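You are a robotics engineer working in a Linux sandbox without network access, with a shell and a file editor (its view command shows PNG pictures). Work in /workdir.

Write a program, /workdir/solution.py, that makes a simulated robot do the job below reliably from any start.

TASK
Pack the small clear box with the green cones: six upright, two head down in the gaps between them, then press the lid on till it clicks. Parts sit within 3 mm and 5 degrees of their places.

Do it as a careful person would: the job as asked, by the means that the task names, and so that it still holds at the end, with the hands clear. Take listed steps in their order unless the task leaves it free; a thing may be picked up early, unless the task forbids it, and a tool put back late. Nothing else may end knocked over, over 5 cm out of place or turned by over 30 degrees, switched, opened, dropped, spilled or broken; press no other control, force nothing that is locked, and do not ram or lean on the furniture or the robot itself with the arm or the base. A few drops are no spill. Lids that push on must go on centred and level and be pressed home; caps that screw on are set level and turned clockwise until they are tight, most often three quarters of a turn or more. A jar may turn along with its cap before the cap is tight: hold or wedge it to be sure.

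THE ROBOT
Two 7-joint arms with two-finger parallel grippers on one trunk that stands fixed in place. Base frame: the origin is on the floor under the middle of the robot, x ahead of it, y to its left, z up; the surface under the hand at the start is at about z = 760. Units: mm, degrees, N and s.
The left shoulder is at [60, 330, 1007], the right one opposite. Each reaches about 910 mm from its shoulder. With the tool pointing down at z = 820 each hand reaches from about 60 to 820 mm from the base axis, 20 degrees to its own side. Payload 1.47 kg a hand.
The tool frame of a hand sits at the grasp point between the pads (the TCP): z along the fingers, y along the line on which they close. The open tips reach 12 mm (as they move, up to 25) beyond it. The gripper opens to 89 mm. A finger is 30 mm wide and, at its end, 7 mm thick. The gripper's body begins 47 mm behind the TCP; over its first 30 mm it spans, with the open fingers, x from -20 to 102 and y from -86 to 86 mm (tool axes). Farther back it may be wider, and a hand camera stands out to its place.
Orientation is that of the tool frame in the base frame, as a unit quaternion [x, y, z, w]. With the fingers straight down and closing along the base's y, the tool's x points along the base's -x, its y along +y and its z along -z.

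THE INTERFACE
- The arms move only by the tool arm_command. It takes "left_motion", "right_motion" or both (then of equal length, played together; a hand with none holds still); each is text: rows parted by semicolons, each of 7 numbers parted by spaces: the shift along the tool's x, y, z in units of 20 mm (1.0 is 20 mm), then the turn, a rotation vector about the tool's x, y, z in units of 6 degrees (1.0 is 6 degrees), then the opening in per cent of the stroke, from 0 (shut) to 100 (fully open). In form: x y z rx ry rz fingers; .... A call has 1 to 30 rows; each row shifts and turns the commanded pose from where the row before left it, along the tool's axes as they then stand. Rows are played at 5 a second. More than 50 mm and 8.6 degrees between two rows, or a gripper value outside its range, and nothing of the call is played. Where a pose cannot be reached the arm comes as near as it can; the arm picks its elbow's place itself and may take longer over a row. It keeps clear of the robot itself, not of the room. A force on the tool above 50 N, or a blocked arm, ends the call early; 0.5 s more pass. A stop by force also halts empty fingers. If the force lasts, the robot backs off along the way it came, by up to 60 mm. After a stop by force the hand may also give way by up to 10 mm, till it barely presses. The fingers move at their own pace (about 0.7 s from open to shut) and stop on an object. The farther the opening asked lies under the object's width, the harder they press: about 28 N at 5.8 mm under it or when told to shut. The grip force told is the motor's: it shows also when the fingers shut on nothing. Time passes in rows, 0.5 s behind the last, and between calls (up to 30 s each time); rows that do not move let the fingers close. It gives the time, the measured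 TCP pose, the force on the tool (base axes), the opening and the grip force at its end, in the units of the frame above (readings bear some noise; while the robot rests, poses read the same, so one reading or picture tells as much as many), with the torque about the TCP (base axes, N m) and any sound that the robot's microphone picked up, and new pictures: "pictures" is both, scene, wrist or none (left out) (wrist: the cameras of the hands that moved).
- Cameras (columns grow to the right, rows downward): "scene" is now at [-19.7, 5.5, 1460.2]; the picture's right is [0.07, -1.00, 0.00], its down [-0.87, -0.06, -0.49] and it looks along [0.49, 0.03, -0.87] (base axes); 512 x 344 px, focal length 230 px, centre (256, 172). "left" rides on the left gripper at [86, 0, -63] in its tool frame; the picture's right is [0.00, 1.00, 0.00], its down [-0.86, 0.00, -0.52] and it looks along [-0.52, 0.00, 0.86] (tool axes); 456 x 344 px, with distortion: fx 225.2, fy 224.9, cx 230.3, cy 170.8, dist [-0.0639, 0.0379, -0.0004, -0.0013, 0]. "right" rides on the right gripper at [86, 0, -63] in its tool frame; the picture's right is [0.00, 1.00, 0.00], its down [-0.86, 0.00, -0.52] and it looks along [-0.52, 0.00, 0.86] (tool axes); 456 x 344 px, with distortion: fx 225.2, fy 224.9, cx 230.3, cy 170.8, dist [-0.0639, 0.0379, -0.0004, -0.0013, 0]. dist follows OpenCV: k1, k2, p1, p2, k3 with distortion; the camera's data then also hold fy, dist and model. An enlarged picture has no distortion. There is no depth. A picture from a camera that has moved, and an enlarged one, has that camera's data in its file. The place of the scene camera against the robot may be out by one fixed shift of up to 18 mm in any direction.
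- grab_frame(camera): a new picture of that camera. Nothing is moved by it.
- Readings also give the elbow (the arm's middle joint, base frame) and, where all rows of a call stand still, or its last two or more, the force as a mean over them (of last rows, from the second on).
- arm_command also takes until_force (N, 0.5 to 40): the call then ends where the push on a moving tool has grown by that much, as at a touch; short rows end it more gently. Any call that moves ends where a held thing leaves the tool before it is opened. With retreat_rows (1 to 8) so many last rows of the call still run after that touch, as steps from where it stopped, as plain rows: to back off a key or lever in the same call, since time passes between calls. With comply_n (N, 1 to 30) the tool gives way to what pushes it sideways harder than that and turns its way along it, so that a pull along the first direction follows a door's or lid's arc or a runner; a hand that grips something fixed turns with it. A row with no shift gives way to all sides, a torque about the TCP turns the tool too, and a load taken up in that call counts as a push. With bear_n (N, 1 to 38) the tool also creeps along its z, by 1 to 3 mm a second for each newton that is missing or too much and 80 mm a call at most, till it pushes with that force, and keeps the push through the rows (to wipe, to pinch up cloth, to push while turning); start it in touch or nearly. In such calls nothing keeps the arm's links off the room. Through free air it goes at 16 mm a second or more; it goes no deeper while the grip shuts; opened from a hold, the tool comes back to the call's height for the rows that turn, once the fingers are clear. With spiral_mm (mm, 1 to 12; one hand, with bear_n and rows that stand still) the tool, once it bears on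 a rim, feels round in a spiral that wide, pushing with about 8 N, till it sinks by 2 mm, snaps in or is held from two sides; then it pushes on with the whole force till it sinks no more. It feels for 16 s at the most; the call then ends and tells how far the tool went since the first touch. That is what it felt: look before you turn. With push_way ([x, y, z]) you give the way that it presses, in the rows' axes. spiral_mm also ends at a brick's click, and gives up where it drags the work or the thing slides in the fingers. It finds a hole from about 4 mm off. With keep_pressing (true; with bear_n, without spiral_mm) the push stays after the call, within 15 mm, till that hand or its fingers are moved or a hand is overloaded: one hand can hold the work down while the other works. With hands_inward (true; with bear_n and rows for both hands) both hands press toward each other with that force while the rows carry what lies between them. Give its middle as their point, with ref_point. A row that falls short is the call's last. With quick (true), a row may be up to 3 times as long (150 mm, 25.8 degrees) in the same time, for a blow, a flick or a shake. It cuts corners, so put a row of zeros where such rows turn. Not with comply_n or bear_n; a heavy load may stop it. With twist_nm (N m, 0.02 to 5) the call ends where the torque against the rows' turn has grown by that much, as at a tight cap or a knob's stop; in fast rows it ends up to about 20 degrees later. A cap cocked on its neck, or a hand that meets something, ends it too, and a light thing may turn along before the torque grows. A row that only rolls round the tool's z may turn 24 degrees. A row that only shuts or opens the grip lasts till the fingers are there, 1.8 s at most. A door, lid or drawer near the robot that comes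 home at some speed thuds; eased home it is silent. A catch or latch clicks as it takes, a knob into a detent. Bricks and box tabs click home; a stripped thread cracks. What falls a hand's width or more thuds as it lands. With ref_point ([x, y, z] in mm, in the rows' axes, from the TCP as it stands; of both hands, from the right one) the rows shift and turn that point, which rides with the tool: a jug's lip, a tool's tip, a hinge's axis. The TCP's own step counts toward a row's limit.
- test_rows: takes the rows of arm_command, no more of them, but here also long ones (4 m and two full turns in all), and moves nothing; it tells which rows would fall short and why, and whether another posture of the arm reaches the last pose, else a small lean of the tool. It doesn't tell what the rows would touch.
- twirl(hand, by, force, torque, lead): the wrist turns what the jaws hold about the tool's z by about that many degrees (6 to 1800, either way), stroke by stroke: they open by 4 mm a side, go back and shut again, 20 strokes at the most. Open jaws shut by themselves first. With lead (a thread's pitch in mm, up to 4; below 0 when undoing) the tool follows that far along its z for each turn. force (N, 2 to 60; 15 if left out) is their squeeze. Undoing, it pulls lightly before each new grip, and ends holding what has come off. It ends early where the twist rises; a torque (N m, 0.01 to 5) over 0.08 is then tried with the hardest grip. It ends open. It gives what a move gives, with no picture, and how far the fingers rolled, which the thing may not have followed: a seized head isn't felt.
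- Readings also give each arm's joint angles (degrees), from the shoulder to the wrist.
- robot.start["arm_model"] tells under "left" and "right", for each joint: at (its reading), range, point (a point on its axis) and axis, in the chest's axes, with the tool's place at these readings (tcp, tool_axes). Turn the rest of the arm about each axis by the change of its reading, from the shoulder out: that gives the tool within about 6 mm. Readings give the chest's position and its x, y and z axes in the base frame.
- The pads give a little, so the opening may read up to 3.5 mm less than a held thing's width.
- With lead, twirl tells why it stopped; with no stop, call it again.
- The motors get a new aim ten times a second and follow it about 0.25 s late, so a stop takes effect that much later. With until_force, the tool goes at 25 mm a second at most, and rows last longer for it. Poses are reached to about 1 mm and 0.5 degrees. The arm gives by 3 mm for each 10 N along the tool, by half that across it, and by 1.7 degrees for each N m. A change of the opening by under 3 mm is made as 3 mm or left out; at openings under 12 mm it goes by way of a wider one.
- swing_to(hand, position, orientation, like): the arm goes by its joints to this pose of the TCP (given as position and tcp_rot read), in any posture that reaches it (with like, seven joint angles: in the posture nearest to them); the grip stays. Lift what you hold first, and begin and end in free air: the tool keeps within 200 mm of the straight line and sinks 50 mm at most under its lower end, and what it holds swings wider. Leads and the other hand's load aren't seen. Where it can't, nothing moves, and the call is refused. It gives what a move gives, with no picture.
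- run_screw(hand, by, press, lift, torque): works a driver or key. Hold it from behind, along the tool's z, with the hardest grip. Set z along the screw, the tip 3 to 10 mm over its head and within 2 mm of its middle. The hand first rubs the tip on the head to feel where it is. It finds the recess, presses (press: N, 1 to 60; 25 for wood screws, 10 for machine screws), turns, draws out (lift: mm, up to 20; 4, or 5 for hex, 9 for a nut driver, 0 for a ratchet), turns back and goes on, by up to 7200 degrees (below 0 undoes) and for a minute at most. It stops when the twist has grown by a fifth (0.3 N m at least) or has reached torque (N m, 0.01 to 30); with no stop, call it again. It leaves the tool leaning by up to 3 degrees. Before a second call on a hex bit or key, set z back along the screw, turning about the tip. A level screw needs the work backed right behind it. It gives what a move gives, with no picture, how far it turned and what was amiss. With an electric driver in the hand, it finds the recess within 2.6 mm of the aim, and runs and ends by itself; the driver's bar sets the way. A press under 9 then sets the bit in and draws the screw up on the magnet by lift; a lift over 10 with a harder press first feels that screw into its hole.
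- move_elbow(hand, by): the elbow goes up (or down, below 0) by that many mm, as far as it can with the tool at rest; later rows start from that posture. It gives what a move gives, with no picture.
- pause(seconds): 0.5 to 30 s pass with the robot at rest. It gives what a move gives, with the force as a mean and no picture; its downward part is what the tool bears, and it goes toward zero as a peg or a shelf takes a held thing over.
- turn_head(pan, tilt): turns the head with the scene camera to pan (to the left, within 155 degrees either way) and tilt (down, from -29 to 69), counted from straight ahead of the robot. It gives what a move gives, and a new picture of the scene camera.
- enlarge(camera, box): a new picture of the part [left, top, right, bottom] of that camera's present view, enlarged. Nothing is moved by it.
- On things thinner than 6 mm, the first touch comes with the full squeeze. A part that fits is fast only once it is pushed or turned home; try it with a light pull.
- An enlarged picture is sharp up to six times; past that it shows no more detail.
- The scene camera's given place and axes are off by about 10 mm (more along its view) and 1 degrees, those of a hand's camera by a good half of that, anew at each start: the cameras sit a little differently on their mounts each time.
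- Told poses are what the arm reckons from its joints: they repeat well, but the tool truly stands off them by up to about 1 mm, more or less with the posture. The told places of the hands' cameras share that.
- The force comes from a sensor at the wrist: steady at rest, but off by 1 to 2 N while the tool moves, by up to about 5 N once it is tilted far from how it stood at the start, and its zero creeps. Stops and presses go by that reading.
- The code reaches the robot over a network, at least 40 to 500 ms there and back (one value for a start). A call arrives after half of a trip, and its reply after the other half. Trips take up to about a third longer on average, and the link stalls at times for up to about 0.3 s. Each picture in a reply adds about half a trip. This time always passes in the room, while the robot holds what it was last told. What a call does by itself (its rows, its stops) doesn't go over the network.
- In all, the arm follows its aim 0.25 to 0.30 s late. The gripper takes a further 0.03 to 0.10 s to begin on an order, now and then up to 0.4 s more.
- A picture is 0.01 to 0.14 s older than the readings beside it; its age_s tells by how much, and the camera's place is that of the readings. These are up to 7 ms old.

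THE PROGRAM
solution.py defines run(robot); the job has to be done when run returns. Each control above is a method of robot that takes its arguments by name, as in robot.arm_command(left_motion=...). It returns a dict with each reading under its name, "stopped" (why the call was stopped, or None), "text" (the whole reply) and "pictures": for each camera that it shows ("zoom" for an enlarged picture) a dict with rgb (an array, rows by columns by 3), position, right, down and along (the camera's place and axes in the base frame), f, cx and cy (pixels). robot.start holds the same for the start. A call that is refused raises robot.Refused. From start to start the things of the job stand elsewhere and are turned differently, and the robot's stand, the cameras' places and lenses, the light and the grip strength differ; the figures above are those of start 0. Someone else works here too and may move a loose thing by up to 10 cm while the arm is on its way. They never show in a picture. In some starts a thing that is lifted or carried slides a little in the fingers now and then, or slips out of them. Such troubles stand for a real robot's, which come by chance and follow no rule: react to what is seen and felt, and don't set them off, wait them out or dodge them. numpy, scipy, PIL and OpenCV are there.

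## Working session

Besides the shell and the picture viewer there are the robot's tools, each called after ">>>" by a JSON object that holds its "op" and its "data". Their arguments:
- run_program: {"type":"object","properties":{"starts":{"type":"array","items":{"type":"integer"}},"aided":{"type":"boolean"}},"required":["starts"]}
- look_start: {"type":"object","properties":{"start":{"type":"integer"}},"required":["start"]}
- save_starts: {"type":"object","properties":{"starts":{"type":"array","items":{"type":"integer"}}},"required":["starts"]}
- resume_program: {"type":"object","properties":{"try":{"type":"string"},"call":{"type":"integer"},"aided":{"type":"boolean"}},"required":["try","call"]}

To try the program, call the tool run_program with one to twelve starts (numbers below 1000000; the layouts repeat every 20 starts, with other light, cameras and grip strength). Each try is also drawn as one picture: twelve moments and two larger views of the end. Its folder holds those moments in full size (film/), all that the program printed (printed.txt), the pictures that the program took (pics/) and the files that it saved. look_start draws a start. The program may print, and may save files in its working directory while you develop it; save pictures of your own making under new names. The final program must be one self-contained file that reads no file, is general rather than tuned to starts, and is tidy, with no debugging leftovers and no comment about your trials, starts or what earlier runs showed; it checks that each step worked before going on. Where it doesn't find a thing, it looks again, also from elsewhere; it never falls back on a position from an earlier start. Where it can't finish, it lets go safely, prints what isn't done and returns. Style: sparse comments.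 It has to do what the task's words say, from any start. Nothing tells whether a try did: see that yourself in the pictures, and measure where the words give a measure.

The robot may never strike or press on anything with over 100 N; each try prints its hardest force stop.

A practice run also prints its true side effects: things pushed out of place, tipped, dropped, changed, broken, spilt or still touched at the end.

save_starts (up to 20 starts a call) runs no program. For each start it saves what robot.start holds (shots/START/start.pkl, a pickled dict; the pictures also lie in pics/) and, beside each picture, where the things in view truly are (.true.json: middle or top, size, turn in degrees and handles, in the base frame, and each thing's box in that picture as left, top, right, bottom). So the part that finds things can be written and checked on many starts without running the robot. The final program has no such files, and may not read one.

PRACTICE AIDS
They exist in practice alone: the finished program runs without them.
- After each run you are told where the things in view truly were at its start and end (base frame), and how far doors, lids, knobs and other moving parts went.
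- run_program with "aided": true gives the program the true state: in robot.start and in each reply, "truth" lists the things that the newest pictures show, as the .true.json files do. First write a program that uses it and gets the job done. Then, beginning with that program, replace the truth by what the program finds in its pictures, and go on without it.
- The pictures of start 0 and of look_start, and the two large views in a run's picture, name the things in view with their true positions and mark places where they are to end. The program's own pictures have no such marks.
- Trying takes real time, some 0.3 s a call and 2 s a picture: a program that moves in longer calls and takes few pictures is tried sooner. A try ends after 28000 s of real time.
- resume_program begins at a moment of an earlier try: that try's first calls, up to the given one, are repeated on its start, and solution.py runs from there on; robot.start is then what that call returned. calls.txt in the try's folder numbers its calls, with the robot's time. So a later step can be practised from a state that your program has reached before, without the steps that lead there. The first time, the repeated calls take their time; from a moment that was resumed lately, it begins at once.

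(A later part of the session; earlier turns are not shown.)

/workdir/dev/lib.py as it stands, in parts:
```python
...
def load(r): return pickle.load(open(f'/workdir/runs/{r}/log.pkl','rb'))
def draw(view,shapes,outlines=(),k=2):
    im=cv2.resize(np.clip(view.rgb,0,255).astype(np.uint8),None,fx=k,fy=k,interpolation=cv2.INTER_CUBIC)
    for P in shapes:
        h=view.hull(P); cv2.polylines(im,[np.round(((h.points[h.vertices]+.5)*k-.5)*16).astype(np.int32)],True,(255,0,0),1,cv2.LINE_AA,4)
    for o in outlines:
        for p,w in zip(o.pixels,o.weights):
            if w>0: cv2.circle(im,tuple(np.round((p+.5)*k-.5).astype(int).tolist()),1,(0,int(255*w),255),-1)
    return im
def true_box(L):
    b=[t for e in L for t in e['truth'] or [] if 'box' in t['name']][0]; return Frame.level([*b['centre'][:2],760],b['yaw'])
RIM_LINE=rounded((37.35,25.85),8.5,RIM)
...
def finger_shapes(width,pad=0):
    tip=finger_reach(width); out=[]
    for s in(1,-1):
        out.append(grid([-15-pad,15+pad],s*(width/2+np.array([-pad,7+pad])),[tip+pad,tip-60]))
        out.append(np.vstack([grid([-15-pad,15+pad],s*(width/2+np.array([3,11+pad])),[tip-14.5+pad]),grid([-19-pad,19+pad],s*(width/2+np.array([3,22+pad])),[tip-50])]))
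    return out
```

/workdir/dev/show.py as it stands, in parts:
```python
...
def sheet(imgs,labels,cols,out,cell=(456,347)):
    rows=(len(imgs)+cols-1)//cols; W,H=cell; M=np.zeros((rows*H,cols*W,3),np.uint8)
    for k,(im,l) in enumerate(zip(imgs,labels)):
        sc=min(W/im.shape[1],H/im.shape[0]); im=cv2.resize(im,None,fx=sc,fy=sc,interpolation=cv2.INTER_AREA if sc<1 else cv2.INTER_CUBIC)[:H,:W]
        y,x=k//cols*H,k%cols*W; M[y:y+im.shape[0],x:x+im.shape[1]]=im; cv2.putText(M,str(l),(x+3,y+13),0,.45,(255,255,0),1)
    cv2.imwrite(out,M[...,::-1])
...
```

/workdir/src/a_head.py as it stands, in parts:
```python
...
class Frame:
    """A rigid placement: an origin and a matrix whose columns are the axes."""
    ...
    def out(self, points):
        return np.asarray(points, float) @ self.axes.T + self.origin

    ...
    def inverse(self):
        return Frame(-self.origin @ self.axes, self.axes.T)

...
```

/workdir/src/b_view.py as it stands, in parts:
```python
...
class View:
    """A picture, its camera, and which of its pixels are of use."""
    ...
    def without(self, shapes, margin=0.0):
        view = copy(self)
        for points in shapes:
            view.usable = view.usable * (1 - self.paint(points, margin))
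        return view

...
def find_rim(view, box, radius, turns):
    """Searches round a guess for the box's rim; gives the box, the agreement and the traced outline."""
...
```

>>> {"op": "run_program", "data": {"starts": [1,2,4,6,8,11], "aided": true}}

```text
start 1: the program ran to its end; ended at 390 s after 224 calls; force stops 0; side effects: none; picture: runs/014_start1/film.png
truly, at the start (base frame, mm): green incense cone middle [426.0, 41.0, 780.0], turned 175.0 degrees; green incense cone middle [391.0, 71.0, 780.0], turned 163.0 degrees; green incense cone middle [443.0, -25.0, 780.0], turned -171.0 degrees; green incense cone middle [393.0, -15.0, 780.0], turned -113.0 degrees; green incense cone middle [501.0, 138.0, 780.0], turned -86.0 degrees; green incense cone middle [473.0, 17.0, 780.0], turned -45.0 degrees; green incense cone middle [602.0, -100.0, 767.0], turned 154.0 degrees; green incense cone middle [639.0, -61.0, 767.0], turned 134.0 degrees; raised clear lid middle [706.0, 1.0, 770.0], turned -28.0 degrees; small clear box middle [574.0, 65.0, 783.0], turned -34.0 degrees; packing leaflet middle [668.0, 211.0, 893.0], turned -36.0 degrees
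truly, at the end (base frame, mm): green incense cone middle [600.0, 62.0, 790.0], turned 175.0 degrees; green incense cone middle [589.0, 43.0, 790.0], turned 168.0 degrees; green incense cone middle [551.0, 68.0, 790.0], turned -170.0 degrees; green incense cone middle [568.0, 56.0, 790.0], turned -114.0 degrees; green incense cone middle [562.0, 86.0, 790.0], turned -57.0 degrees; green incense cone middle [582.0, 75.0, 790.0], turned -40.0 degrees; green incense cone middle [586.0, 58.0, 790.0], turned 50.0 degrees; green incense cone middle [567.0, 71.0, 790.0], turned 58.0 degrees; raised clear lid middle [575.0, 66.0, 803.0], turned -34.0 degrees
-1. ]
[110 192s] packed [-22.3 -11.2] off nominal [0.8 0.3] ag 0.96 cover 0.89
[119 208s] load w10.5 moved [-0.2 -0.3  0.3] lean 0.0 ag 1.00 truth-est [ 0.6  1.4 -0. ] tilt 1 est 1
[121 212s] load w10.5 moved [-0.1 -0.   0.2] lean 0.2 ag 0.51 truth-est [ 1.1  1.1 -1.5] tilt 1 est 1
[124 218s] put False [ 0.7 -0.1  0.4  0.   0.   0.1] pose left [57.5  0.1]
[129 224s] packed [ 0.  11.2] off nominal [-0.5 -0.7] ag 0.44 cover 0.87
[129 224s] packed [  0.  -11.2] off nominal [-0.  -0.3] ag 0.62 cover 0.89
[138 240s] load w10.5 moved [ 0.  -0.1 -0.2] lean 0.1 ag 0.95 truth-est [0.3 0.7 0.2] tilt 1 est 1
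[140 245s] load w10.5 moved [-0.1  0.  -0.1] lean 0.2 ag 0.48 truth-est [ 0.9  0.4 -0.8] tilt 1 est 1
[143 251s] put False [ 0.3  0.1  0.5 -0.1  0.2 -0.1] pose left [57.2  0.2]
[148 257s] packed [ 0.  11.2] off nominal [-0.5 -0.8] ag 0.42 cover 0.86
[148 257s] packed [  0.  -11.2] off nominal [-0.2 -0.3] ag 0.51 cover 0.89
[148 257s] packed [ 22.3 -11.2] off nominal [-0.1 -0.3] ag 0.73 cover 0.91
[157 273s] load w20.7 moved [-0.5 -0.6  0.3] lean 0.0 ag 0.96 truth-est [ 0.1  0.6 -0.4] tilt 99 est 99
[159 278s] load w20.7 moved [0. 0. 0.] lean 0.0 ag 0.02 truth-est [0.5 0.8 0.3] tilt 180 est 179
[162 284s] put False [ 0.4 -0.4 -0.3 -0.3 -0.   0.2] pose left [57.1 55.8]
[167 291s] packed [ 0.  11.2] off nominal [-0.7 -0.6] ag 0.49 cover 0.90
[167 291s] packed [-11.2   0. ] off nominal [ 1.7 -0.1] ag 1.00 cover 0.97
[176 308s] load w20.7 moved [ 0.  -0.2  0.6] lean 0.0 ag 0.99 truth-est [ 0.2 -0.7 -0.7] tilt 99 est 99
[178 313s] load w20.7 moved [-0.  0. -0.] lean -0.0 ag 0.00 truth-est [ 0.5 -0.2 -0.4] tilt 177 est 179
[181 319s] put False [ 0.4  0.6  0.2 -0.2  0.1  0.1] pose left [57.1 50.9]
[186 326s] packed [11.2  0. ] off nominal [ 1.  -0.2] ag 1.00 cover 0.96
[195 342s] load w46.4 moved [ 0.  -2.5  0.8] lean -0.0 ag 0.73 truth-est [-0.1  2.2 -1.2] tilt 0 est 1
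[198 347s] load w46.4 moved [-0.2 -0.1  0.5] lean 0.7 ag 0.74 truth-est [-0.2  2.7 -1.9] tilt 0 est 1
[200 350s] load w52.3 moved [ 0.4  2.7 -1.1] lean -0.8 ag 0.98 truth-est [-0.   0.6 -0.4] tilt 1 est 1
[203 355s] lidput True [ 0.3 -0.4 -1.  -0.1 -0.  -0.1] pose left [146.5 -11.7]
[208 361s] lid [ 1.3  0.7 34. ] tilt 1.0 yaw -0.1 ag 0.99
   [218 377s] HEARD snap
[218 377s] press [ 0.6 -0.1 -3.3] [-7.9  4.4 22.5]
[222 381s] lid [ 0.4  0.9 33. ] tilt 0.8 yaw 0.0 ag 0.98
errors [-6.2 13.9 -7.9  0.6  0.4 -0.5] [array([-3.7, -4.4, -5.6,  0.6,  0.2, -0.6]), array([0., 0., 0., 0., 0., 0.])] gap 75.0 real 435s

start 2: the program ran to its end; ended at 349 s after 223 calls; force stops 0; side effects: none; picture: runs/014_start2/film.png
truly, at the start (base frame, mm): green incense cone middle [265.0, 161.0, 780.0], turned 70.0 degrees; green incense cone middle [255.0, 204.0, 780.0], turned 150.0 degrees; green incense cone middle [310.0, 108.0, 780.0], turned 180.0 degrees; green incense cone middle [291.0, 242.0, 780.0], turned -164.0 degrees; green incense cone middle [337.0, 200.0, 780.0], turned -111.0 degrees; green incense cone middle [409.0, 207.0, 780.0], turned -66.0 degrees; green incense cone middle [316.0, -45.0, 767.0], turned 107.0 degrees; green incense cone middle [370.0, -47.0, 767.0], turned 87.0 degrees; raised clear lid middle [457.0, -95.0, 770.0], turned -67.0 degrees; packing leaflet middle [581.0, 112.0, 893.0], turned -81.0 degrees; small clear box middle [419.0, 87.0, 783.0], turned -81.0 degrees
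truly, at the end (base frame, mm): green incense cone middle [405.0, 107.0, 790.0], turned 70.0 degrees; green incense cone middle [411.0, 63.0, 790.0], turned 153.0 degrees; green incense cone middle [426.0, 111.0, 790.0], turned -178.0 degrees; green incense cone middle [408.0, 84.0, 790.0], turned -180.0 degrees; green incense cone middle [433.0, 66.0, 790.0], turned -111.0 degrees; green incense cone middle [430.0, 89.0, 790.0], turned -81.0 degrees; green incense cone middle [420.0, 75.0, 790.0], turned 98.0 degrees; green incense cone middle [417.0, 98.0, 790.0], turned 97.0 degrees; raised clear lid middle [419.0, 86.0, 803.0], turned -81.0 degrees; small clear box middle [419.0, 86.0, 783.0], turned -81.0 degrees; packing leaflet middle [581.0, 112.0, 893.0], turned -81.0 degrees
  11.2] off nominal [-0.9 -0.7] ag 0.41 cover 0.84
[129 201s] packed [  0.  -11.2] off nominal [0.2 0.2] ag 0.54 cover 0.87
[138 216s] load w10.3 moved [-0.  -0.7  0.2] lean 0.7 ag 0.90 truth-est [ 0.4 -0.3 -0.5] tilt 1 est 1
[140 220s] load w10.3 moved [-0.1 -0.1  0.1] lean 0.2 ag 0.50 truth-est [ 0.5  0.4 -0.6] tilt 1 est 1
[143 226s] put True [ 0.1  0.4  1.6 -0.  -0.2  0.2] pose left [ 7.9 -1. ]
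[148 232s] packed [ 0.  11.2] off nominal [-0.9 -0.7] ag 0.32 cover 0.83
[148 232s] packed [22.3 11.2] off nominal [-0.2 -0.5] ag 0.56 cover 0.85
[148 232s] packed [-22.3 -11.2] off nominal [ 0.8 -0. ] ag 0.59 cover 0.89
[148 232s] packed [  0.  -11.2] off nominal [-0.   0.1] ag 0.47 cover 0.87
[148 232s] packed [ 22.3 -11.2] off nominal [-0.8  0.1] ag 0.56 cover 0.91
[157 246s] load w20.9 moved [-0.2 -0.1  0.4] lean -0.3 ag 0.95 truth-est [1.7 1.4 0.4] tilt 99 est 99
[159 250s] load w20.9 moved [ 0.8 -0.  -0.1] lean 0.4 ag 0.23 truth-est [ 0.3  1.2 -0.2] tilt 178 est 178
[162 256s] put False [-0.4 -0.1 -0.  -0.1  0.2  0. ] pose left [97.8 41.3]
[167 262s] packed [ 0.  11.2] off nominal [-0.8 -0.5] ag 0.53 cover 0.88
[167 262s] packed [22.3 11.2] off nominal [-0.4 -0.2] ag 0.52 cover 0.86
[167 262s] packed [ 22.3 -11.2] off nominal [-0.9  0.2] ag 0.56 cover 0.88
[167 262s] packed [-11.2   0. ] off nominal [-0.9  1.1] ag 0.98 cover 0.94
[176 277s] load w20.9 moved [-0.9 -0.4  0.1] lean 0.2 ag 0.95 truth-est [1.3 1.8 0. ] tilt 100 est 99
[178 281s] load w20.9 moved [-0.  0. -0.] lean -0.0 ag 0.09 truth-est [ 1.8  0.5 -0.1] tilt 179 est 179
[181 286s] put False [-0.1 -0.2  0.4 -0.  -0.1 -0.1] pose left [97.9 45.5]
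[186 293s] packed [  0.  -11.2] off nominal [-0.2  0.2] ag 0.52 cover 0.90
[186 293s] packed [11.2  0. ] off nominal [ 0.3 -1.1] ag 0.95 cover 0.93
[195 308s] load w46.0 moved [-0.8  2.3  0.5] lean 0.3 ag 0.74 truth-est [ 2.  -1.7 -1. ] tilt 0 est 0
[198 313s] load w46.0 moved [ 0.1  0.1 -0.2] lean -0.1 ag 0.73 truth-est [ 1.5 -2.  -0.4] tilt 0 est 0
[200 316s] load w52.4 moved [ 0.2 -2.9 -0.5] lean -0.0 ag 0.98 truth-est [ 0.9  1.1 -0.1] tilt 0 est 0
[203 320s] lidput False [ 0.5  0.  -1.   0.2  0.1 -0.1] pose left [99.  -0.2]
[208 326s] lid [ 0.4 -0.6 33.8] tilt 0.5 yaw 0.2 ag 0.99
   [217 339s] HEARD snap
[217 339s] press [ 0.9 -0.8 -3. ] [-2.5  4.2 20.4]
[221 343s] lid [ 0.3 -0.8 32.7] tilt 0.4 yaw 0.1 ag 1.00
errors [-19.4  20.4   4.    1.3   1.7   0.5] [array([ 3.6, -1. , -0.1,  0.3, -0.7,  0.2]), array([0., 0., 0., 0., 0., 0.])] gap 67.0 real 392s

start 4: the program crashed; ended at 57 s after 43 calls; force stops 0; side effects: none; picture: runs/014_start4/film.png
truly, at the start (base frame, mm): green incense cone middle [379.0, 37.0, 780.0], turned 86.0 degrees; green incense cone middle [411.0, 97.0, 780.0], turned 126.0 degrees; green incense cone middle [472.0, 20.0, 780.0], turned 157.0 degrees; green incense cone middle [460.0, 117.0, 780.0], turned -165.0 degrees; green incense cone middle [562.0, 135.0, 780.0], turned -137.0 degrees; green incense cone middle [463.0, 201.0, 780.0], turned -95.0 degrees; green incense cone middle [446.0, -94.0, 767.0], turned 108.0 degrees; green incense cone middle [500.0, -94.0, 767.0], turned 88.0 degrees; raised clear lid middle [570.0, -105.0, 770.0], turned -79.0 degrees; small clear box middle [547.0, 40.0, 783.0], turned -80.0 degrees; packing leaflet middle [708.0, 68.0, 893.0], turned -80.0 degrees
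truly, at the end (base frame, mm): green incense cone middle [379.0, 37.0, 780.0], turned 86.0 degrees; green incense cone middle [411.0, 97.0, 780.0], turned 126.0 degrees; green incense cone middle [472.0, 20.0, 780.0], turned 157.0 degrees; green incense cone middle [460.0, 117.0, 780.0], turned -165.0 degrees; green incense cone middle [562.0, 135.0, 780.0], turned -137.0 degrees; green incense cone middle [463.0, 201.0, 780.0], turned -95.0 degrees; green incense cone middle [446.0, -94.0, 767.0], turned 108.0 degrees; green incense cone middle [500.0, -94.0, 767.0], turned 88.0 degrees; raised clear lid middle [570.0, -105.0, 770.0], turned -79.0 degrees; small clear box middle [547.0, 40.0, 783.0], turned -80.0 degrees; packing leaflet middle [708.0, 68.0, 893.0], turned -80.0 degrees
errors [0. 0. 0. 0. 0. 0.] [array([ 9.9, 19.1, -1.5, -0.7,  0.4,  0.1]), array([0., 0., 0., 0., 0., 0.])] gap 41.0 real 57s
Traceback (most recent call last):
  File "solution.py", line 1403, in run
    try: job.run()
         ~~~~~~~^^
  File "solution.py", line 1342, in run
    self.prepare()
    ~~~~~~~~~~~~^^
  File "solution.py", line 1316, in prepare
    self.use(self.arms[0])
    ~~~~~~~~^^^^^^^^^^^^^^
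  File "solution.py", line 964, in use
    self.calibrate(arm)
    ~~~~~~~~~~~~~~^^^^^
  File "solution.py", line 1036, in calibrate
    raise Trouble(f'the {arm.side} camera did not see the box well enough')
<run_path>.Trouble: the left camera did not see the box well enough

start 6: the program crashed; ended at 73 s after 49 calls; force stops 0; side effects: none; picture: runs/014_start6/film.png
truly, at the start (base frame, mm): green incense cone middle [562.0, 42.0, 780.0], turned 110.0 degrees; green incense cone middle [582.0, 172.0, 780.0], turned 100.0 degrees; green incense cone middle [586.0, 86.0, 780.0], turned 151.0 degrees; green incense cone middle [537.0, 134.0, 780.0], turned -167.0 degrees; green incense cone middle [689.0, 115.0, 780.0], turned -116.0 degrees; green incense cone middle [669.0, 184.0, 780.0], turned -85.0 degrees; green incense cone middle [526.0, -76.0, 767.0], turned 87.0 degrees; green incense cone middle [576.0, -96.0, 767.0], turned 67.0 degrees; raised clear lid middle [659.0, -133.0, 770.0], turned -94.0 degrees; small clear box middle [667.0, 14.0, 783.0], turned -101.0 degrees; packing leaflet middle [828.0, -17.0, 893.0], turned -101.0 degrees
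truly, at the end (base frame, mm): green incense cone middle [562.0, 42.0, 780.0], turned 110.0 degrees; green incense cone middle [582.0, 172.0, 780.0], turned 100.0 degrees; green incense cone middle [586.0, 86.0, 780.0], turned 151.0 degrees; green incense cone middle [537.0, 134.0, 780.0], turned -167.0 degrees; green incense cone middle [689.0, 115.0, 780.0], turned -116.0 degrees; green incense cone middle [669.0, 184.0, 780.0], turned -85.0 degrees; green incense cone middle [526.0, -76.0, 767.0], turned 87.0 degrees; green incense cone middle [576.0, -96.0, 767.0], turned 67.0 degrees; raised clear lid middle [659.0, -133.0, 770.0], turned -94.0 degrees; small clear box middle [667.0, 14.0, 783.0], turned -101.0 degrees
errors [0. 0. 0. 0. 0. 0.] [array([-18.7, -13.2, -19. ,   0.9,  -1.2,  -0. ]), array([0., 0., 0., 0., 0., 0.])] gap 42.0 real 69s
Traceback (most recent call last):
  File "solution.py", line 1403, in run
    try: job.run()
         ~~~~~~~^^
  File "solution.py", line 1342, in run
    self.prepare()
    ~~~~~~~~~~~~^^
  File "solution.py", line 1316, in prepare
    self.use(self.arms[0])
    ~~~~~~~~^^^^^^^^^^^^^^
  File "solution.py", line 964, in use
    self.calibrate(arm)
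    ~~~~~~~~~~~~~~^^^^^
  File "solution.py", line 1036, in calibrate
    raise Trouble(f'the {arm.side} camera did not see the box well enough')
<run_path>.Trouble: the left camera did not see the box well enough

start 8: the program ran to its end; ended at 347 s after 228 calls; force stops 0; side effects: none; picture: runs/014_start8/film.png
truly, at the start (base frame, mm): green incense cone middle [534.0, -14.0, 780.0], turned 134.0 degrees; green incense cone middle [540.0, 105.0, 780.0], turned 163.0 degrees; green incense cone middle [567.0, 57.0, 780.0], turned 175.0 degrees; green incense cone middle [537.0, 159.0, 780.0], turned -159.0 degrees; green incense cone middle [585.0, 108.0, 780.0], turned -96.0 degrees; green incense cone middle [637.0, 128.0, 780.0], turned -70.0 degrees; green incense cone middle [584.0, -127.0, 767.0], turned 113.0 degrees; green incense cone middle [637.0, -122.0, 767.0], turned 93.0 degrees; raised clear lid middle [715.0, -96.0, 770.0], turned -63.0 degrees; small clear box middle [672.0, 15.0, 783.0], turned -75.0 degrees
truly, at the end (base frame, mm): green incense cone middle [656.0, 34.0, 790.0], turned -152.0 degrees; green incense cone middle [662.0, 13.0, 790.0], turned 162.0 degrees; green incense cone middle [677.0, 40.0, 790.0], turned 174.0 degrees; green incense cone middle [668.0, -10.0, 790.0], turned -158.0 degrees; green incense cone middle [689.0, -5.0, 790.0], turned -95.0 degrees; green incense cone middle [683.0, 17.0, 790.0], turned -54.0 degrees; green incense cone middle [677.0, 3.0, 790.0], turned 14.0 degrees; green incense cone middle [668.0, 26.0, 790.0], turned 45.0 degrees; raised clear lid middle [672.0, 15.0, 803.0], turned -75.0 degrees
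 [-0.   0.1] ag 0.41 cover 0.92
[149 225s] packed [-22.3 -11.2] off nominal [-0.2  1.3] ag 0.49 cover 0.90
[149 225s] packed [  0.  -11.2] off nominal [-0.6  1.6] ag 0.12 cover 0.88
[149 225s] packed [ 22.3 -11.2] off nominal [-0.5  1.8] ag 0.50 cover 0.91
[158 240s] load w20.8 moved [-0.5  0.1  0.3] lean 0.1 ag 0.96 truth-est [0.3 0.2 0.3] tilt 99 est 99
[160 244s] load w20.8 moved [-0.  0. -0.] lean 0.0 ag 0.00 truth-est [ 0.7 -0.1 -0.6] tilt 179 est 179
[163 249s] put False [ 0.4  0.2 -0.9 -0.2  0.1  0.1] pose left [44.7 46. ]
[168 255s] packed [-22.3  11.2] off nominal [ 0.4 -0.1] ag 0.38 cover 0.92
[168 255s] packed [ 0.  11.2] off nominal [ 1.2 -0.2] ag 0.42 cover 0.89
[168 255s] packed [22.3 11.2] off nominal [0.  0.1] ag 0.42 cover 0.88
[168 255s] packed [-22.3 -11.2] off nominal [-0.1  1.5] ag 0.05 cover 0.94
[168 255s] packed [  0.  -11.2] off nominal [-0.5  1.3] ag 0.37 cover 0.93
[168 255s] packed [ 22.3 -11.2] off nominal [-0.6  2. ] ag 0.39 cover 0.90
[168 255s] packed [-11.2   0. ] off nominal [-0.3 -0.2] ag 0.97 cover 0.98
[177 270s] load w20.8 moved [-0.6 -0.3  0.3] lean -0.6 ag 0.95 truth-est [ 0.9 -0.3 -0.8] tilt 99 est 99
[179 276s] load w20.8 moved [ 0. -0. -0.] lean 0.0 ag 0.00 truth-est [ 0.8  0.4 -0.3] tilt 179 est 179
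[182 281s] put False [-0.2  0.   0.1 -0.  -0.   0. ] pose left [14.8 31.2]
[187 287s] packed [-22.3  11.2] off nominal [ 0.3 -0.1] ag 0.53 cover 0.92
[187 287s] packed [ 0.  11.2] off nominal [ 1.3 -0.2] ag 0.54 cover 0.92
[187 287s] packed [-22.3 -11.2] off nominal [-0.   1.7] ag 0.17 cover 0.95
[187 287s] packed [  0.  -11.2] off nominal [-0.9  1.3] ag 0.40 cover 0.89
[187 287s] packed [ 22.3 -11.2] off nominal [-0.4  2. ] ag 0.65 cover 0.96
[187 287s] packed [11.2  0. ] off nominal [0.6 1.7] ag 0.88 cover 0.97
[196 302s] load w45.9 moved [0.6 2.9 0.2] lean -0.1 ag 0.73 truth-est [ 0.5 -3.  -0.4] tilt 0 est 0
[199 305s] load w45.9 moved [ 0.   0.1 -0. ] lean 0.3 ag 0.75 truth-est [-0.5 -3.2  0.9] tilt 0 est 0
[201 308s] load w52.5 moved [-0.2 -3.2 -0.4] lean -0.0 ag 0.99 truth-est [ 0.3  0.3 -0.2] tilt 0 est 0
[204 312s] lidput False [-0.3 -0.4 -0.7  0.1  0.1  0.1] pose left [104.8 -20.1]
[209 318s] lid [ 0.2 -0.1 33.5] tilt 0.3 yaw 0.1 ag 0.82
   [222 335s] HEARD snap
[222 335s] press [ 1.   0.8 -3.3] [-4.2  6.4 24.3]
[226 339s] lid [-0.1 -0.1 32.4] tilt 0.4 yaw 0.2 ag 0.86
errors [-10.   22.2  11.1   0.2   0.2  -0.4] [array([ 2.9,  4.7, -0.6,  0.5,  0.3,  0.1]), array([0., 0., 0., 0., 0., 0.])] gap 68.0 real 391s

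start 11: the program ran to its end; ended at 290 s after 213 calls; force stops 0; side effects: none; picture: runs/014_start11/film.png
truly, at the start (base frame, mm): green incense cone middle [589.0, 10.0, 780.0], turned 93.0 degrees; green incense cone middle [546.0, 82.0, 780.0], turned 146.0 degrees; green incense cone middle [573.0, 131.0, 780.0], turned -152.0 degrees; green incense cone middle [498.0, 126.0, 780.0], turned -162.0 degrees; green incense cone middle [625.0, 129.0, 780.0], turned -88.0 degrees; green incense cone middle [604.0, 215.0, 780.0], turned -60.0 degrees; green incense cone middle [635.0, -103.0, 767.0], turned 130.0 degrees; green incense cone middle [685.0, -83.0, 767.0], turned 110.0 degrees; raised clear lid middle [768.0, -93.0, 770.0], turned -58.0 degrees; small clear box middle [678.0, 59.0, 783.0], turned -58.0 degrees
truly, at the end (base frame, mm): green incense cone middle [689.0, 66.0, 790.0], turned 153.0 degrees; green incense cone middle [656.0, 72.0, 790.0], turned 148.0 degrees; green incense cone middle [702.0, 46.0, 790.0], turned -151.0 degrees; green incense cone middle [681.0, 34.0, 790.0], turned -162.0 degrees; green incense cone middle [677.0, 85.0, 790.0], turned -88.0 degrees; green incense cone middle [667.0, 54.0, 790.0], turned -49.0 degrees; green incense cone middle [635.0, -103.0, 767.0], turned 130.0 degrees; green incense cone middle [685.0, -83.0, 767.0], turned 110.0 degrees; raised clear lid middle [768.0, -93.0, 770.0], turned -58.0 degrees
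0.   0.9 -0.9] tilt 1 est 0
[139 203s] put False [-0.6 -0.2 -0.6 -0.   0.  -0. ] pose left [122.1  -1. ]
[144 208s] packed [-22.3  11.2] off nominal [0.9 0.7] ag 0.38 cover 0.87
[144 208s] packed [ 0.  11.2] off nominal [ 0.5 -0.5] ag 0.28 cover 0.88
[144 208s] packed [22.3 11.2] off nominal [ 0.3 -0.2] ag 0.53 cover 0.91
[144 208s] packed [-22.3 -11.2] off nominal [ 2.7 -0.1] ag 0.57 cover 0.89
[153 220s] load w10.5 moved [ 0.2 -0.2  0.1] lean -0.0 ag 0.81 truth-est [-0.7  0.8 -0.5] tilt 1 est 0
[155 223s] load w10.5 moved [-0.  0.  0.] lean 0.0 ag 0.69 truth-est [-0.3  0.9  0.2] tilt 1 est 0
[158 228s] put False [-0.2  0.4 -0.5 -0.1  0.1  0.1] pose left [122.    0.1]
[163 233s] packed [-22.3  11.2] off nominal [0.9 0.8] ag 0.41 cover 0.88
[163 233s] packed [ 0.  11.2] off nominal [0.7 0.4] ag 0.28 cover 0.89
[163 233s] packed [22.3 11.2] off nominal [ 0.3 -0.3] ag 0.54 cover 0.91
[163 233s] packed [-22.3 -11.2] off nominal [ 0.2 -1.3] ag 0.34 cover 0.88
[163 233s] packed [  0.  -11.2] off nominal [-1.7 -0.7] ag 0.45 cover 0.87
[172 245s] load w10.8 moved [-0.  -0.2 -0. ] lean 0.1 ag 0.74 truth-est [-0.5 -0.  -0.1] tilt 1 est 0
[174 249s] load w10.8 moved [0.3 0.1 0.3] lean 1.0 ag 0.61 truth-est [-0.3  0.3  0.3] tilt 1 est 1
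[177 254s] put False [ 0.5 -0.1  0.4  0.  -0.  -0.2] pose left [122.1  -1.1]
[182 259s] packed [-22.3  11.2] off nominal [0.9 0.7] ag 0.43 cover 0.87
[182 259s] packed [ 0.  11.2] off nominal [0.5 0.4] ag 0.26 cover 0.89
[182 259s] packed [22.3 11.2] off nominal [0.4 1.2] ag 0.44 cover 0.90
[182 259s] packed [-22.3 -11.2] off nominal [-0.  -1.4] ag 0.41 cover 0.90
[182 259s] packed [  0.  -11.2] off nominal [-1.9 -0.7] ag 0.28 cover 0.88
[182 259s] packed [ 22.3 -11.2] off nominal [-0.   0.4] ag 0.52 cover 0.90
Trouble: no way to take a cone
[187 264s] packed [-22.3  11.2] off nominal [1.  0.8] ag 0.42 cover 0.87
[187 264s] packed [ 0.  11.2] off nominal [0.6 0.5] ag 0.29 cover 0.88
[187 264s] packed [22.3 11.2] off nominal [0.4 1.2] ag 0.42 cover 0.90
[187 264s] packed [-22.3 -11.2] off nominal [-0.1 -1.3] ag 0.40 cover 0.89
[187 264s] packed [  0.  -11.2] off nominal [-1.9 -0.6] ag 0.23 cover 0.87
[187 264s] packed [ 22.3 -11.2] off nominal [0.  0.3] ag 0.53 cover 0.90
Trouble: no way to take a cone
Trouble: no way to take a cone
Trouble: no way to take a cone
Trouble: no way to take a cone
errors [-17.8  28.3 -12.8   1.7   1.7   0.1] [array([ 4.8, -5.6,  4.7,  0.6, -0.3, -0.3]), array([0., 0., 0., 0., 0., 0.])] gap 103.0 real 342s
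```

```bash
cd /workdir && cat dev/lib.py dev/show.py && ls runs/014_start4 && cat runs/014_start4/calls.txt | cut -c1-150 | head -60
```

```text
import pickle,sys,time,glob,os
sys.path.insert(0,'/workdir/dev')
from show import sheet
for _f in sorted(glob.glob('/workdir/src/[a-d]_*.py')): exec(compile(open(_f).read(),_f,'exec'))
np.set_printoptions(precision=2,suppress=True,linewidth=200)
def load(r): return pickle.load(open(f'/workdir/runs/{r}/log.pkl','rb'))
def draw(view,shapes,outlines=(),k=2):
    im=cv2.resize(np.clip(view.rgb,0,255).astype(np.uint8),None,fx=k,fy=k,interpolation=cv2.INTER_CUBIC)
    for P in shapes:
        h=view.hull(P); cv2.polylines(im,[np.round(((h.points[h.vertices]+.5)*k-.5)*16).astype(np.int32)],True,(255,0,0),1,cv2.LINE_AA,4)
    for o in outlines:
        for p,w in zip(o.pixels,o.weights):
            if w>0: cv2.circle(im,tuple(np.round((p+.5)*k-.5).astype(int).tolist()),1,(0,int(255*w),255),-1)
    return im
def true_box(L):
    b=[t for e in L for t in e['truth'] or [] if 'box' in t['name']][0]; return Frame.level([*b['centre'][:2],760],b['yaw'])
RIM_LINE=rounded((37.35,25.85),8.5,RIM)
def mount_of(run,side):
    n=int(run.split('start')[1]); s=pickle.load(open(f'/workdir/shots/{n%20}/start.pkl','rb'))
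    hand=Frame(s[side+'_position'],Rotation.from_quat(s[side+'_tcp_rot']).as_matrix())
    return hand.inverse()*told_camera(s['pictures'][side])
def calib(L,off=(0,0,0)):
    box=true_box(L).moved(off); outs=[]
    for e in L:
        if e['label']=='calib':
            b,a,o=find_rim(View(e['pic']),box,30,range(-8,9,4),(-8,0,8)); outs.append(o)
    b,err,ag=calibrate(outs,box,[20,20,.7,5])
    return b,err
def finger_shapes(width,pad=0):
    tip=finger_reach(width); out=[]
    for s in(1,-1):
        out.append(grid([-15-pad,15+pad],s*(width/2+np.array([-pad,7+pad])),[tip+pad,tip-60]))
        out.append(np.vstack([grid([-15-pad,15+pad],s*(width/2+np.array([3,11+pad])),[tip-14.5+pad]),grid([-19-pad,19+pad],s*(width/2+np.array([3,22+pad])),[tip-50])]))
    return out
import pickle,sys,cv2,numpy as np
def sheet(imgs,labels,cols,out,cell=(456,347)):
    rows=(len(imgs)+cols-1)//cols; W,H=cell; M=np.zeros((rows*H,cols*W,3),np.uint8)
    for k,(im,l) in enumerate(zip(imgs,labels)):
        sc=min(W/im.shape[1],H/im.shape[0]); im=cv2.resize(im,None,fx=sc,fy=sc,interpolation=cv2.INTER_AREA if sc<1 else cv2.INTER_CUBIC)[:H,:W]
        y,x=k//cols*H,k%cols*W; M[y:y+im.shape[0],x:x+im.shape[1]]=im; cv2.putText(M,str(l),(x+3,y+13),0,.45,(255,255,0),1)
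    cv2.imwrite(out,M[...,::-1])
if __name__=='__main__':
    L=pickle.load(open(sys.argv[1]+'/log.pkl','rb')); labs=sys.argv[3:]
    sel=[(k,e) for k,e in enumerate(L) if e['label'] in labs or str(k) in labs]
    sheet([e['pic']['rgb'] for k,e in sel],[f"{k} {e['label']} {e['pic']['rgb'].shape[:2]} f{e['pic']['f']:.0f}" for k,e in sel],int(sys.argv[2]),'/workdir/pics/m.png')
calls.txt
film
film.png
log.pkl
pics
printed.txt
solution.py
1 1.6 s arm_command
2 3.4 s swing_to
3 5.2 s arm_command
4 7.2 s swing_to
5 7.3 s grab_frame
6 7.5 s enlarge
7 8.4 s enlarge
8 8.7 s test_rows
9 14.5 s arm_command
10 14.6 s enlarge
11 14.9 s test_rows
12 15.0 s test_rows
13 15.1 s test_rows
14 20.2 s arm_command
15 20.3 s enlarge
16 20.5 s test_rows
17 22.8 s arm_command
18 22.9 s enlarge
19 23.1 s test_rows
20 25.3 s arm_command
21 25.4 s enlarge
22 25.6 s test_rows
23 27.4 s arm_command
24 27.6 s enlarge
25 27.8 s test_rows
26 30.0 s arm_command
27 30.1 s enlarge
28 30.3 s test_rows
29 36.0 s arm_command
30 36.1 s enlarge
31 36.3 s test_rows
32 40.9 s arm_command
33 41.0 s enlarge
34 41.2 s test_rows
35 44.3 s arm_command
36 44.4 s enlarge
37 44.6 s test_rows
38 50.8 s arm_command
39 50.9 s enlarge
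40 51.1 s test_rows
41 51.2 s test_rows
42 56.7 s arm_command
43 56.8 s enlarge
```

```bash
cd /workdir && cat > dev/t40.py <<'E'
import sys; sys.path.insert(0,'/workdir/dev')
from lib import *
run=sys.argv[1]; L=load(run); tb=true_box(L); print('true',tb.origin,tb.yaw)
ims=[];labs=[]
for k,e in enumerate(L):
    if e['label'] not in('calibrate','find_box'): continue
    v=View(e['pic'],e['err']); 
    if e['box'] is None: ims.append(draw(v,[tb.out(RIM_LINE)])); labs.append(k); continue
    box=Frame(*e['box']); 
    n=sum(1 for x in L[:k] if x['label']=='calibrate')
    v=v.without([(v.told*Frame(*e['mount']).inverse()).out(s) for s in finger_shapes(e['width'])]) if e['mount'] is not None else v
    b,a,o=find_rim(v,box,16 if np.any(e['err']) else 44,(-6,-3,0,3,6))
    print(k,e['label'],'box',box.origin-tb.origin,round(box.yaw-tb.yaw,1),'found',b.origin-tb.origin,round(b.yaw-tb.yaw,1),'ag %.2f'%a,'err',e['err'],e['pose'])
    ims.append(draw(v,[box.out(RIM_LINE)],[o])); labs.append('%d %.2f'%(k,a))
sheet(ims,labs,4,'/workdir/pics/m.png',(400,320))
E
python dev/t40.py 014_start4
```

```text
true [547.  40. 760.] -80.0
3 calibrate box [30.07 21.42 -0.  ] -0.5 found [ 2.72 -5.4  -0.  ] 0.0 ag 1.00 err [0. 0. 0. 0. 0. 0.] [615.3   93.3  903.5   39.51 -25.02   0.03]
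4 calibrate box [ -61.69 -196.8    -0.05] -1.0 found [ -48.57 -165.37   -0.05] 1.0 ag 0.26 err [ 9.91 19.13 -1.47 -0.67  0.36  0.11] [ 426.6  -165.5   900.7     9.61   30.      0.04]
5 calibrate box [ -61.69 -196.8    -0.05] -1.0 found [ -67.6  -182.49   -0.05] 4.9 ag 0.03 err [ 9.91 19.13 -1.47 -0.67  0.36  0.11] [ 461.3  -175.2   911.5    39.38   15.06    0.11]
6 calibrate box [ -61.69 -196.8    -0.05] -1.0 found [ -41.32 -175.22   -0.05] 1.1 ag 0.20 err [ 9.91 19.13 -1.47 -0.67  0.36  0.11] [ 476.1  -157.2   866.4     9.24   30.26    0.12]
7 calibrate box [ -61.69 -196.8    -0.05] -1.0 found [ -68.54 -184.73   -0.05] -6.6 ag 0.03 err [ 9.91 19.13 -1.47 -0.67  0.36  0.11] [ 455.5  -161.2   912.3     9.37   14.77    0.06]
8 calibrate box [ -61.69 -196.8    -0.05] -1.0 found [ -42.05 -178.75   -0.05] 0.3 ag 0.20 err [ 9.91 19.13 -1.47 -0.67  0.36  0.11] [ 477.1  -161.8   866.5    39.32   29.77   -0.05]
9 calibrate box [ -61.69 -196.8    -0.05] -1.0 found [ -50.55 -179.38   -0.05] 0.7 ag 0.22 err [ 9.91 19.13 -1.47 -0.67  0.36  0.11] [ 398.5  -173.    864.7   189.55  -25.25    0.14]
10 calibrate box [ -61.69 -196.8    -0.05] -1.0 found [ -70.74 -181.79   -0.05] 4.8 ag 0.03 err [ 9.91 19.13 -1.47 -0.67  0.36  0.11] [ 473.8  -183.7   912.1    69.47   14.79   -0.05]
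11 calibrate box [ -61.69 -196.8    -0.05] -1.0 found [ -68.9  -183.57   -0.05] 2.0 ag 0.04 err [ 9.91 19.13 -1.47 -0.67  0.36  0.11] [ 481.   -156.9   908.9     9.57   29.79    0.19]
12 calibrate box [ -61.69 -196.8    -0.05] -1.0 found [ -52.41 -181.97   -0.05] 0.8 ag 0.23 err [ 9.91 19.13 -1.47 -0.67  0.36  0.11] [ 411.7  -170.    879.3   189.5   -15.21    0.11]
13 calibrate box [ -61.69 -196.8    -0.05] -1.0 found [ -69.73 -184.83   -0.05] 5.1 ag 0.02 err [ 9.91 19.13 -1.47 -0.67  0.36  0.11] [ 481.2  -158.4   909.2    39.55   29.96    0.07]
```

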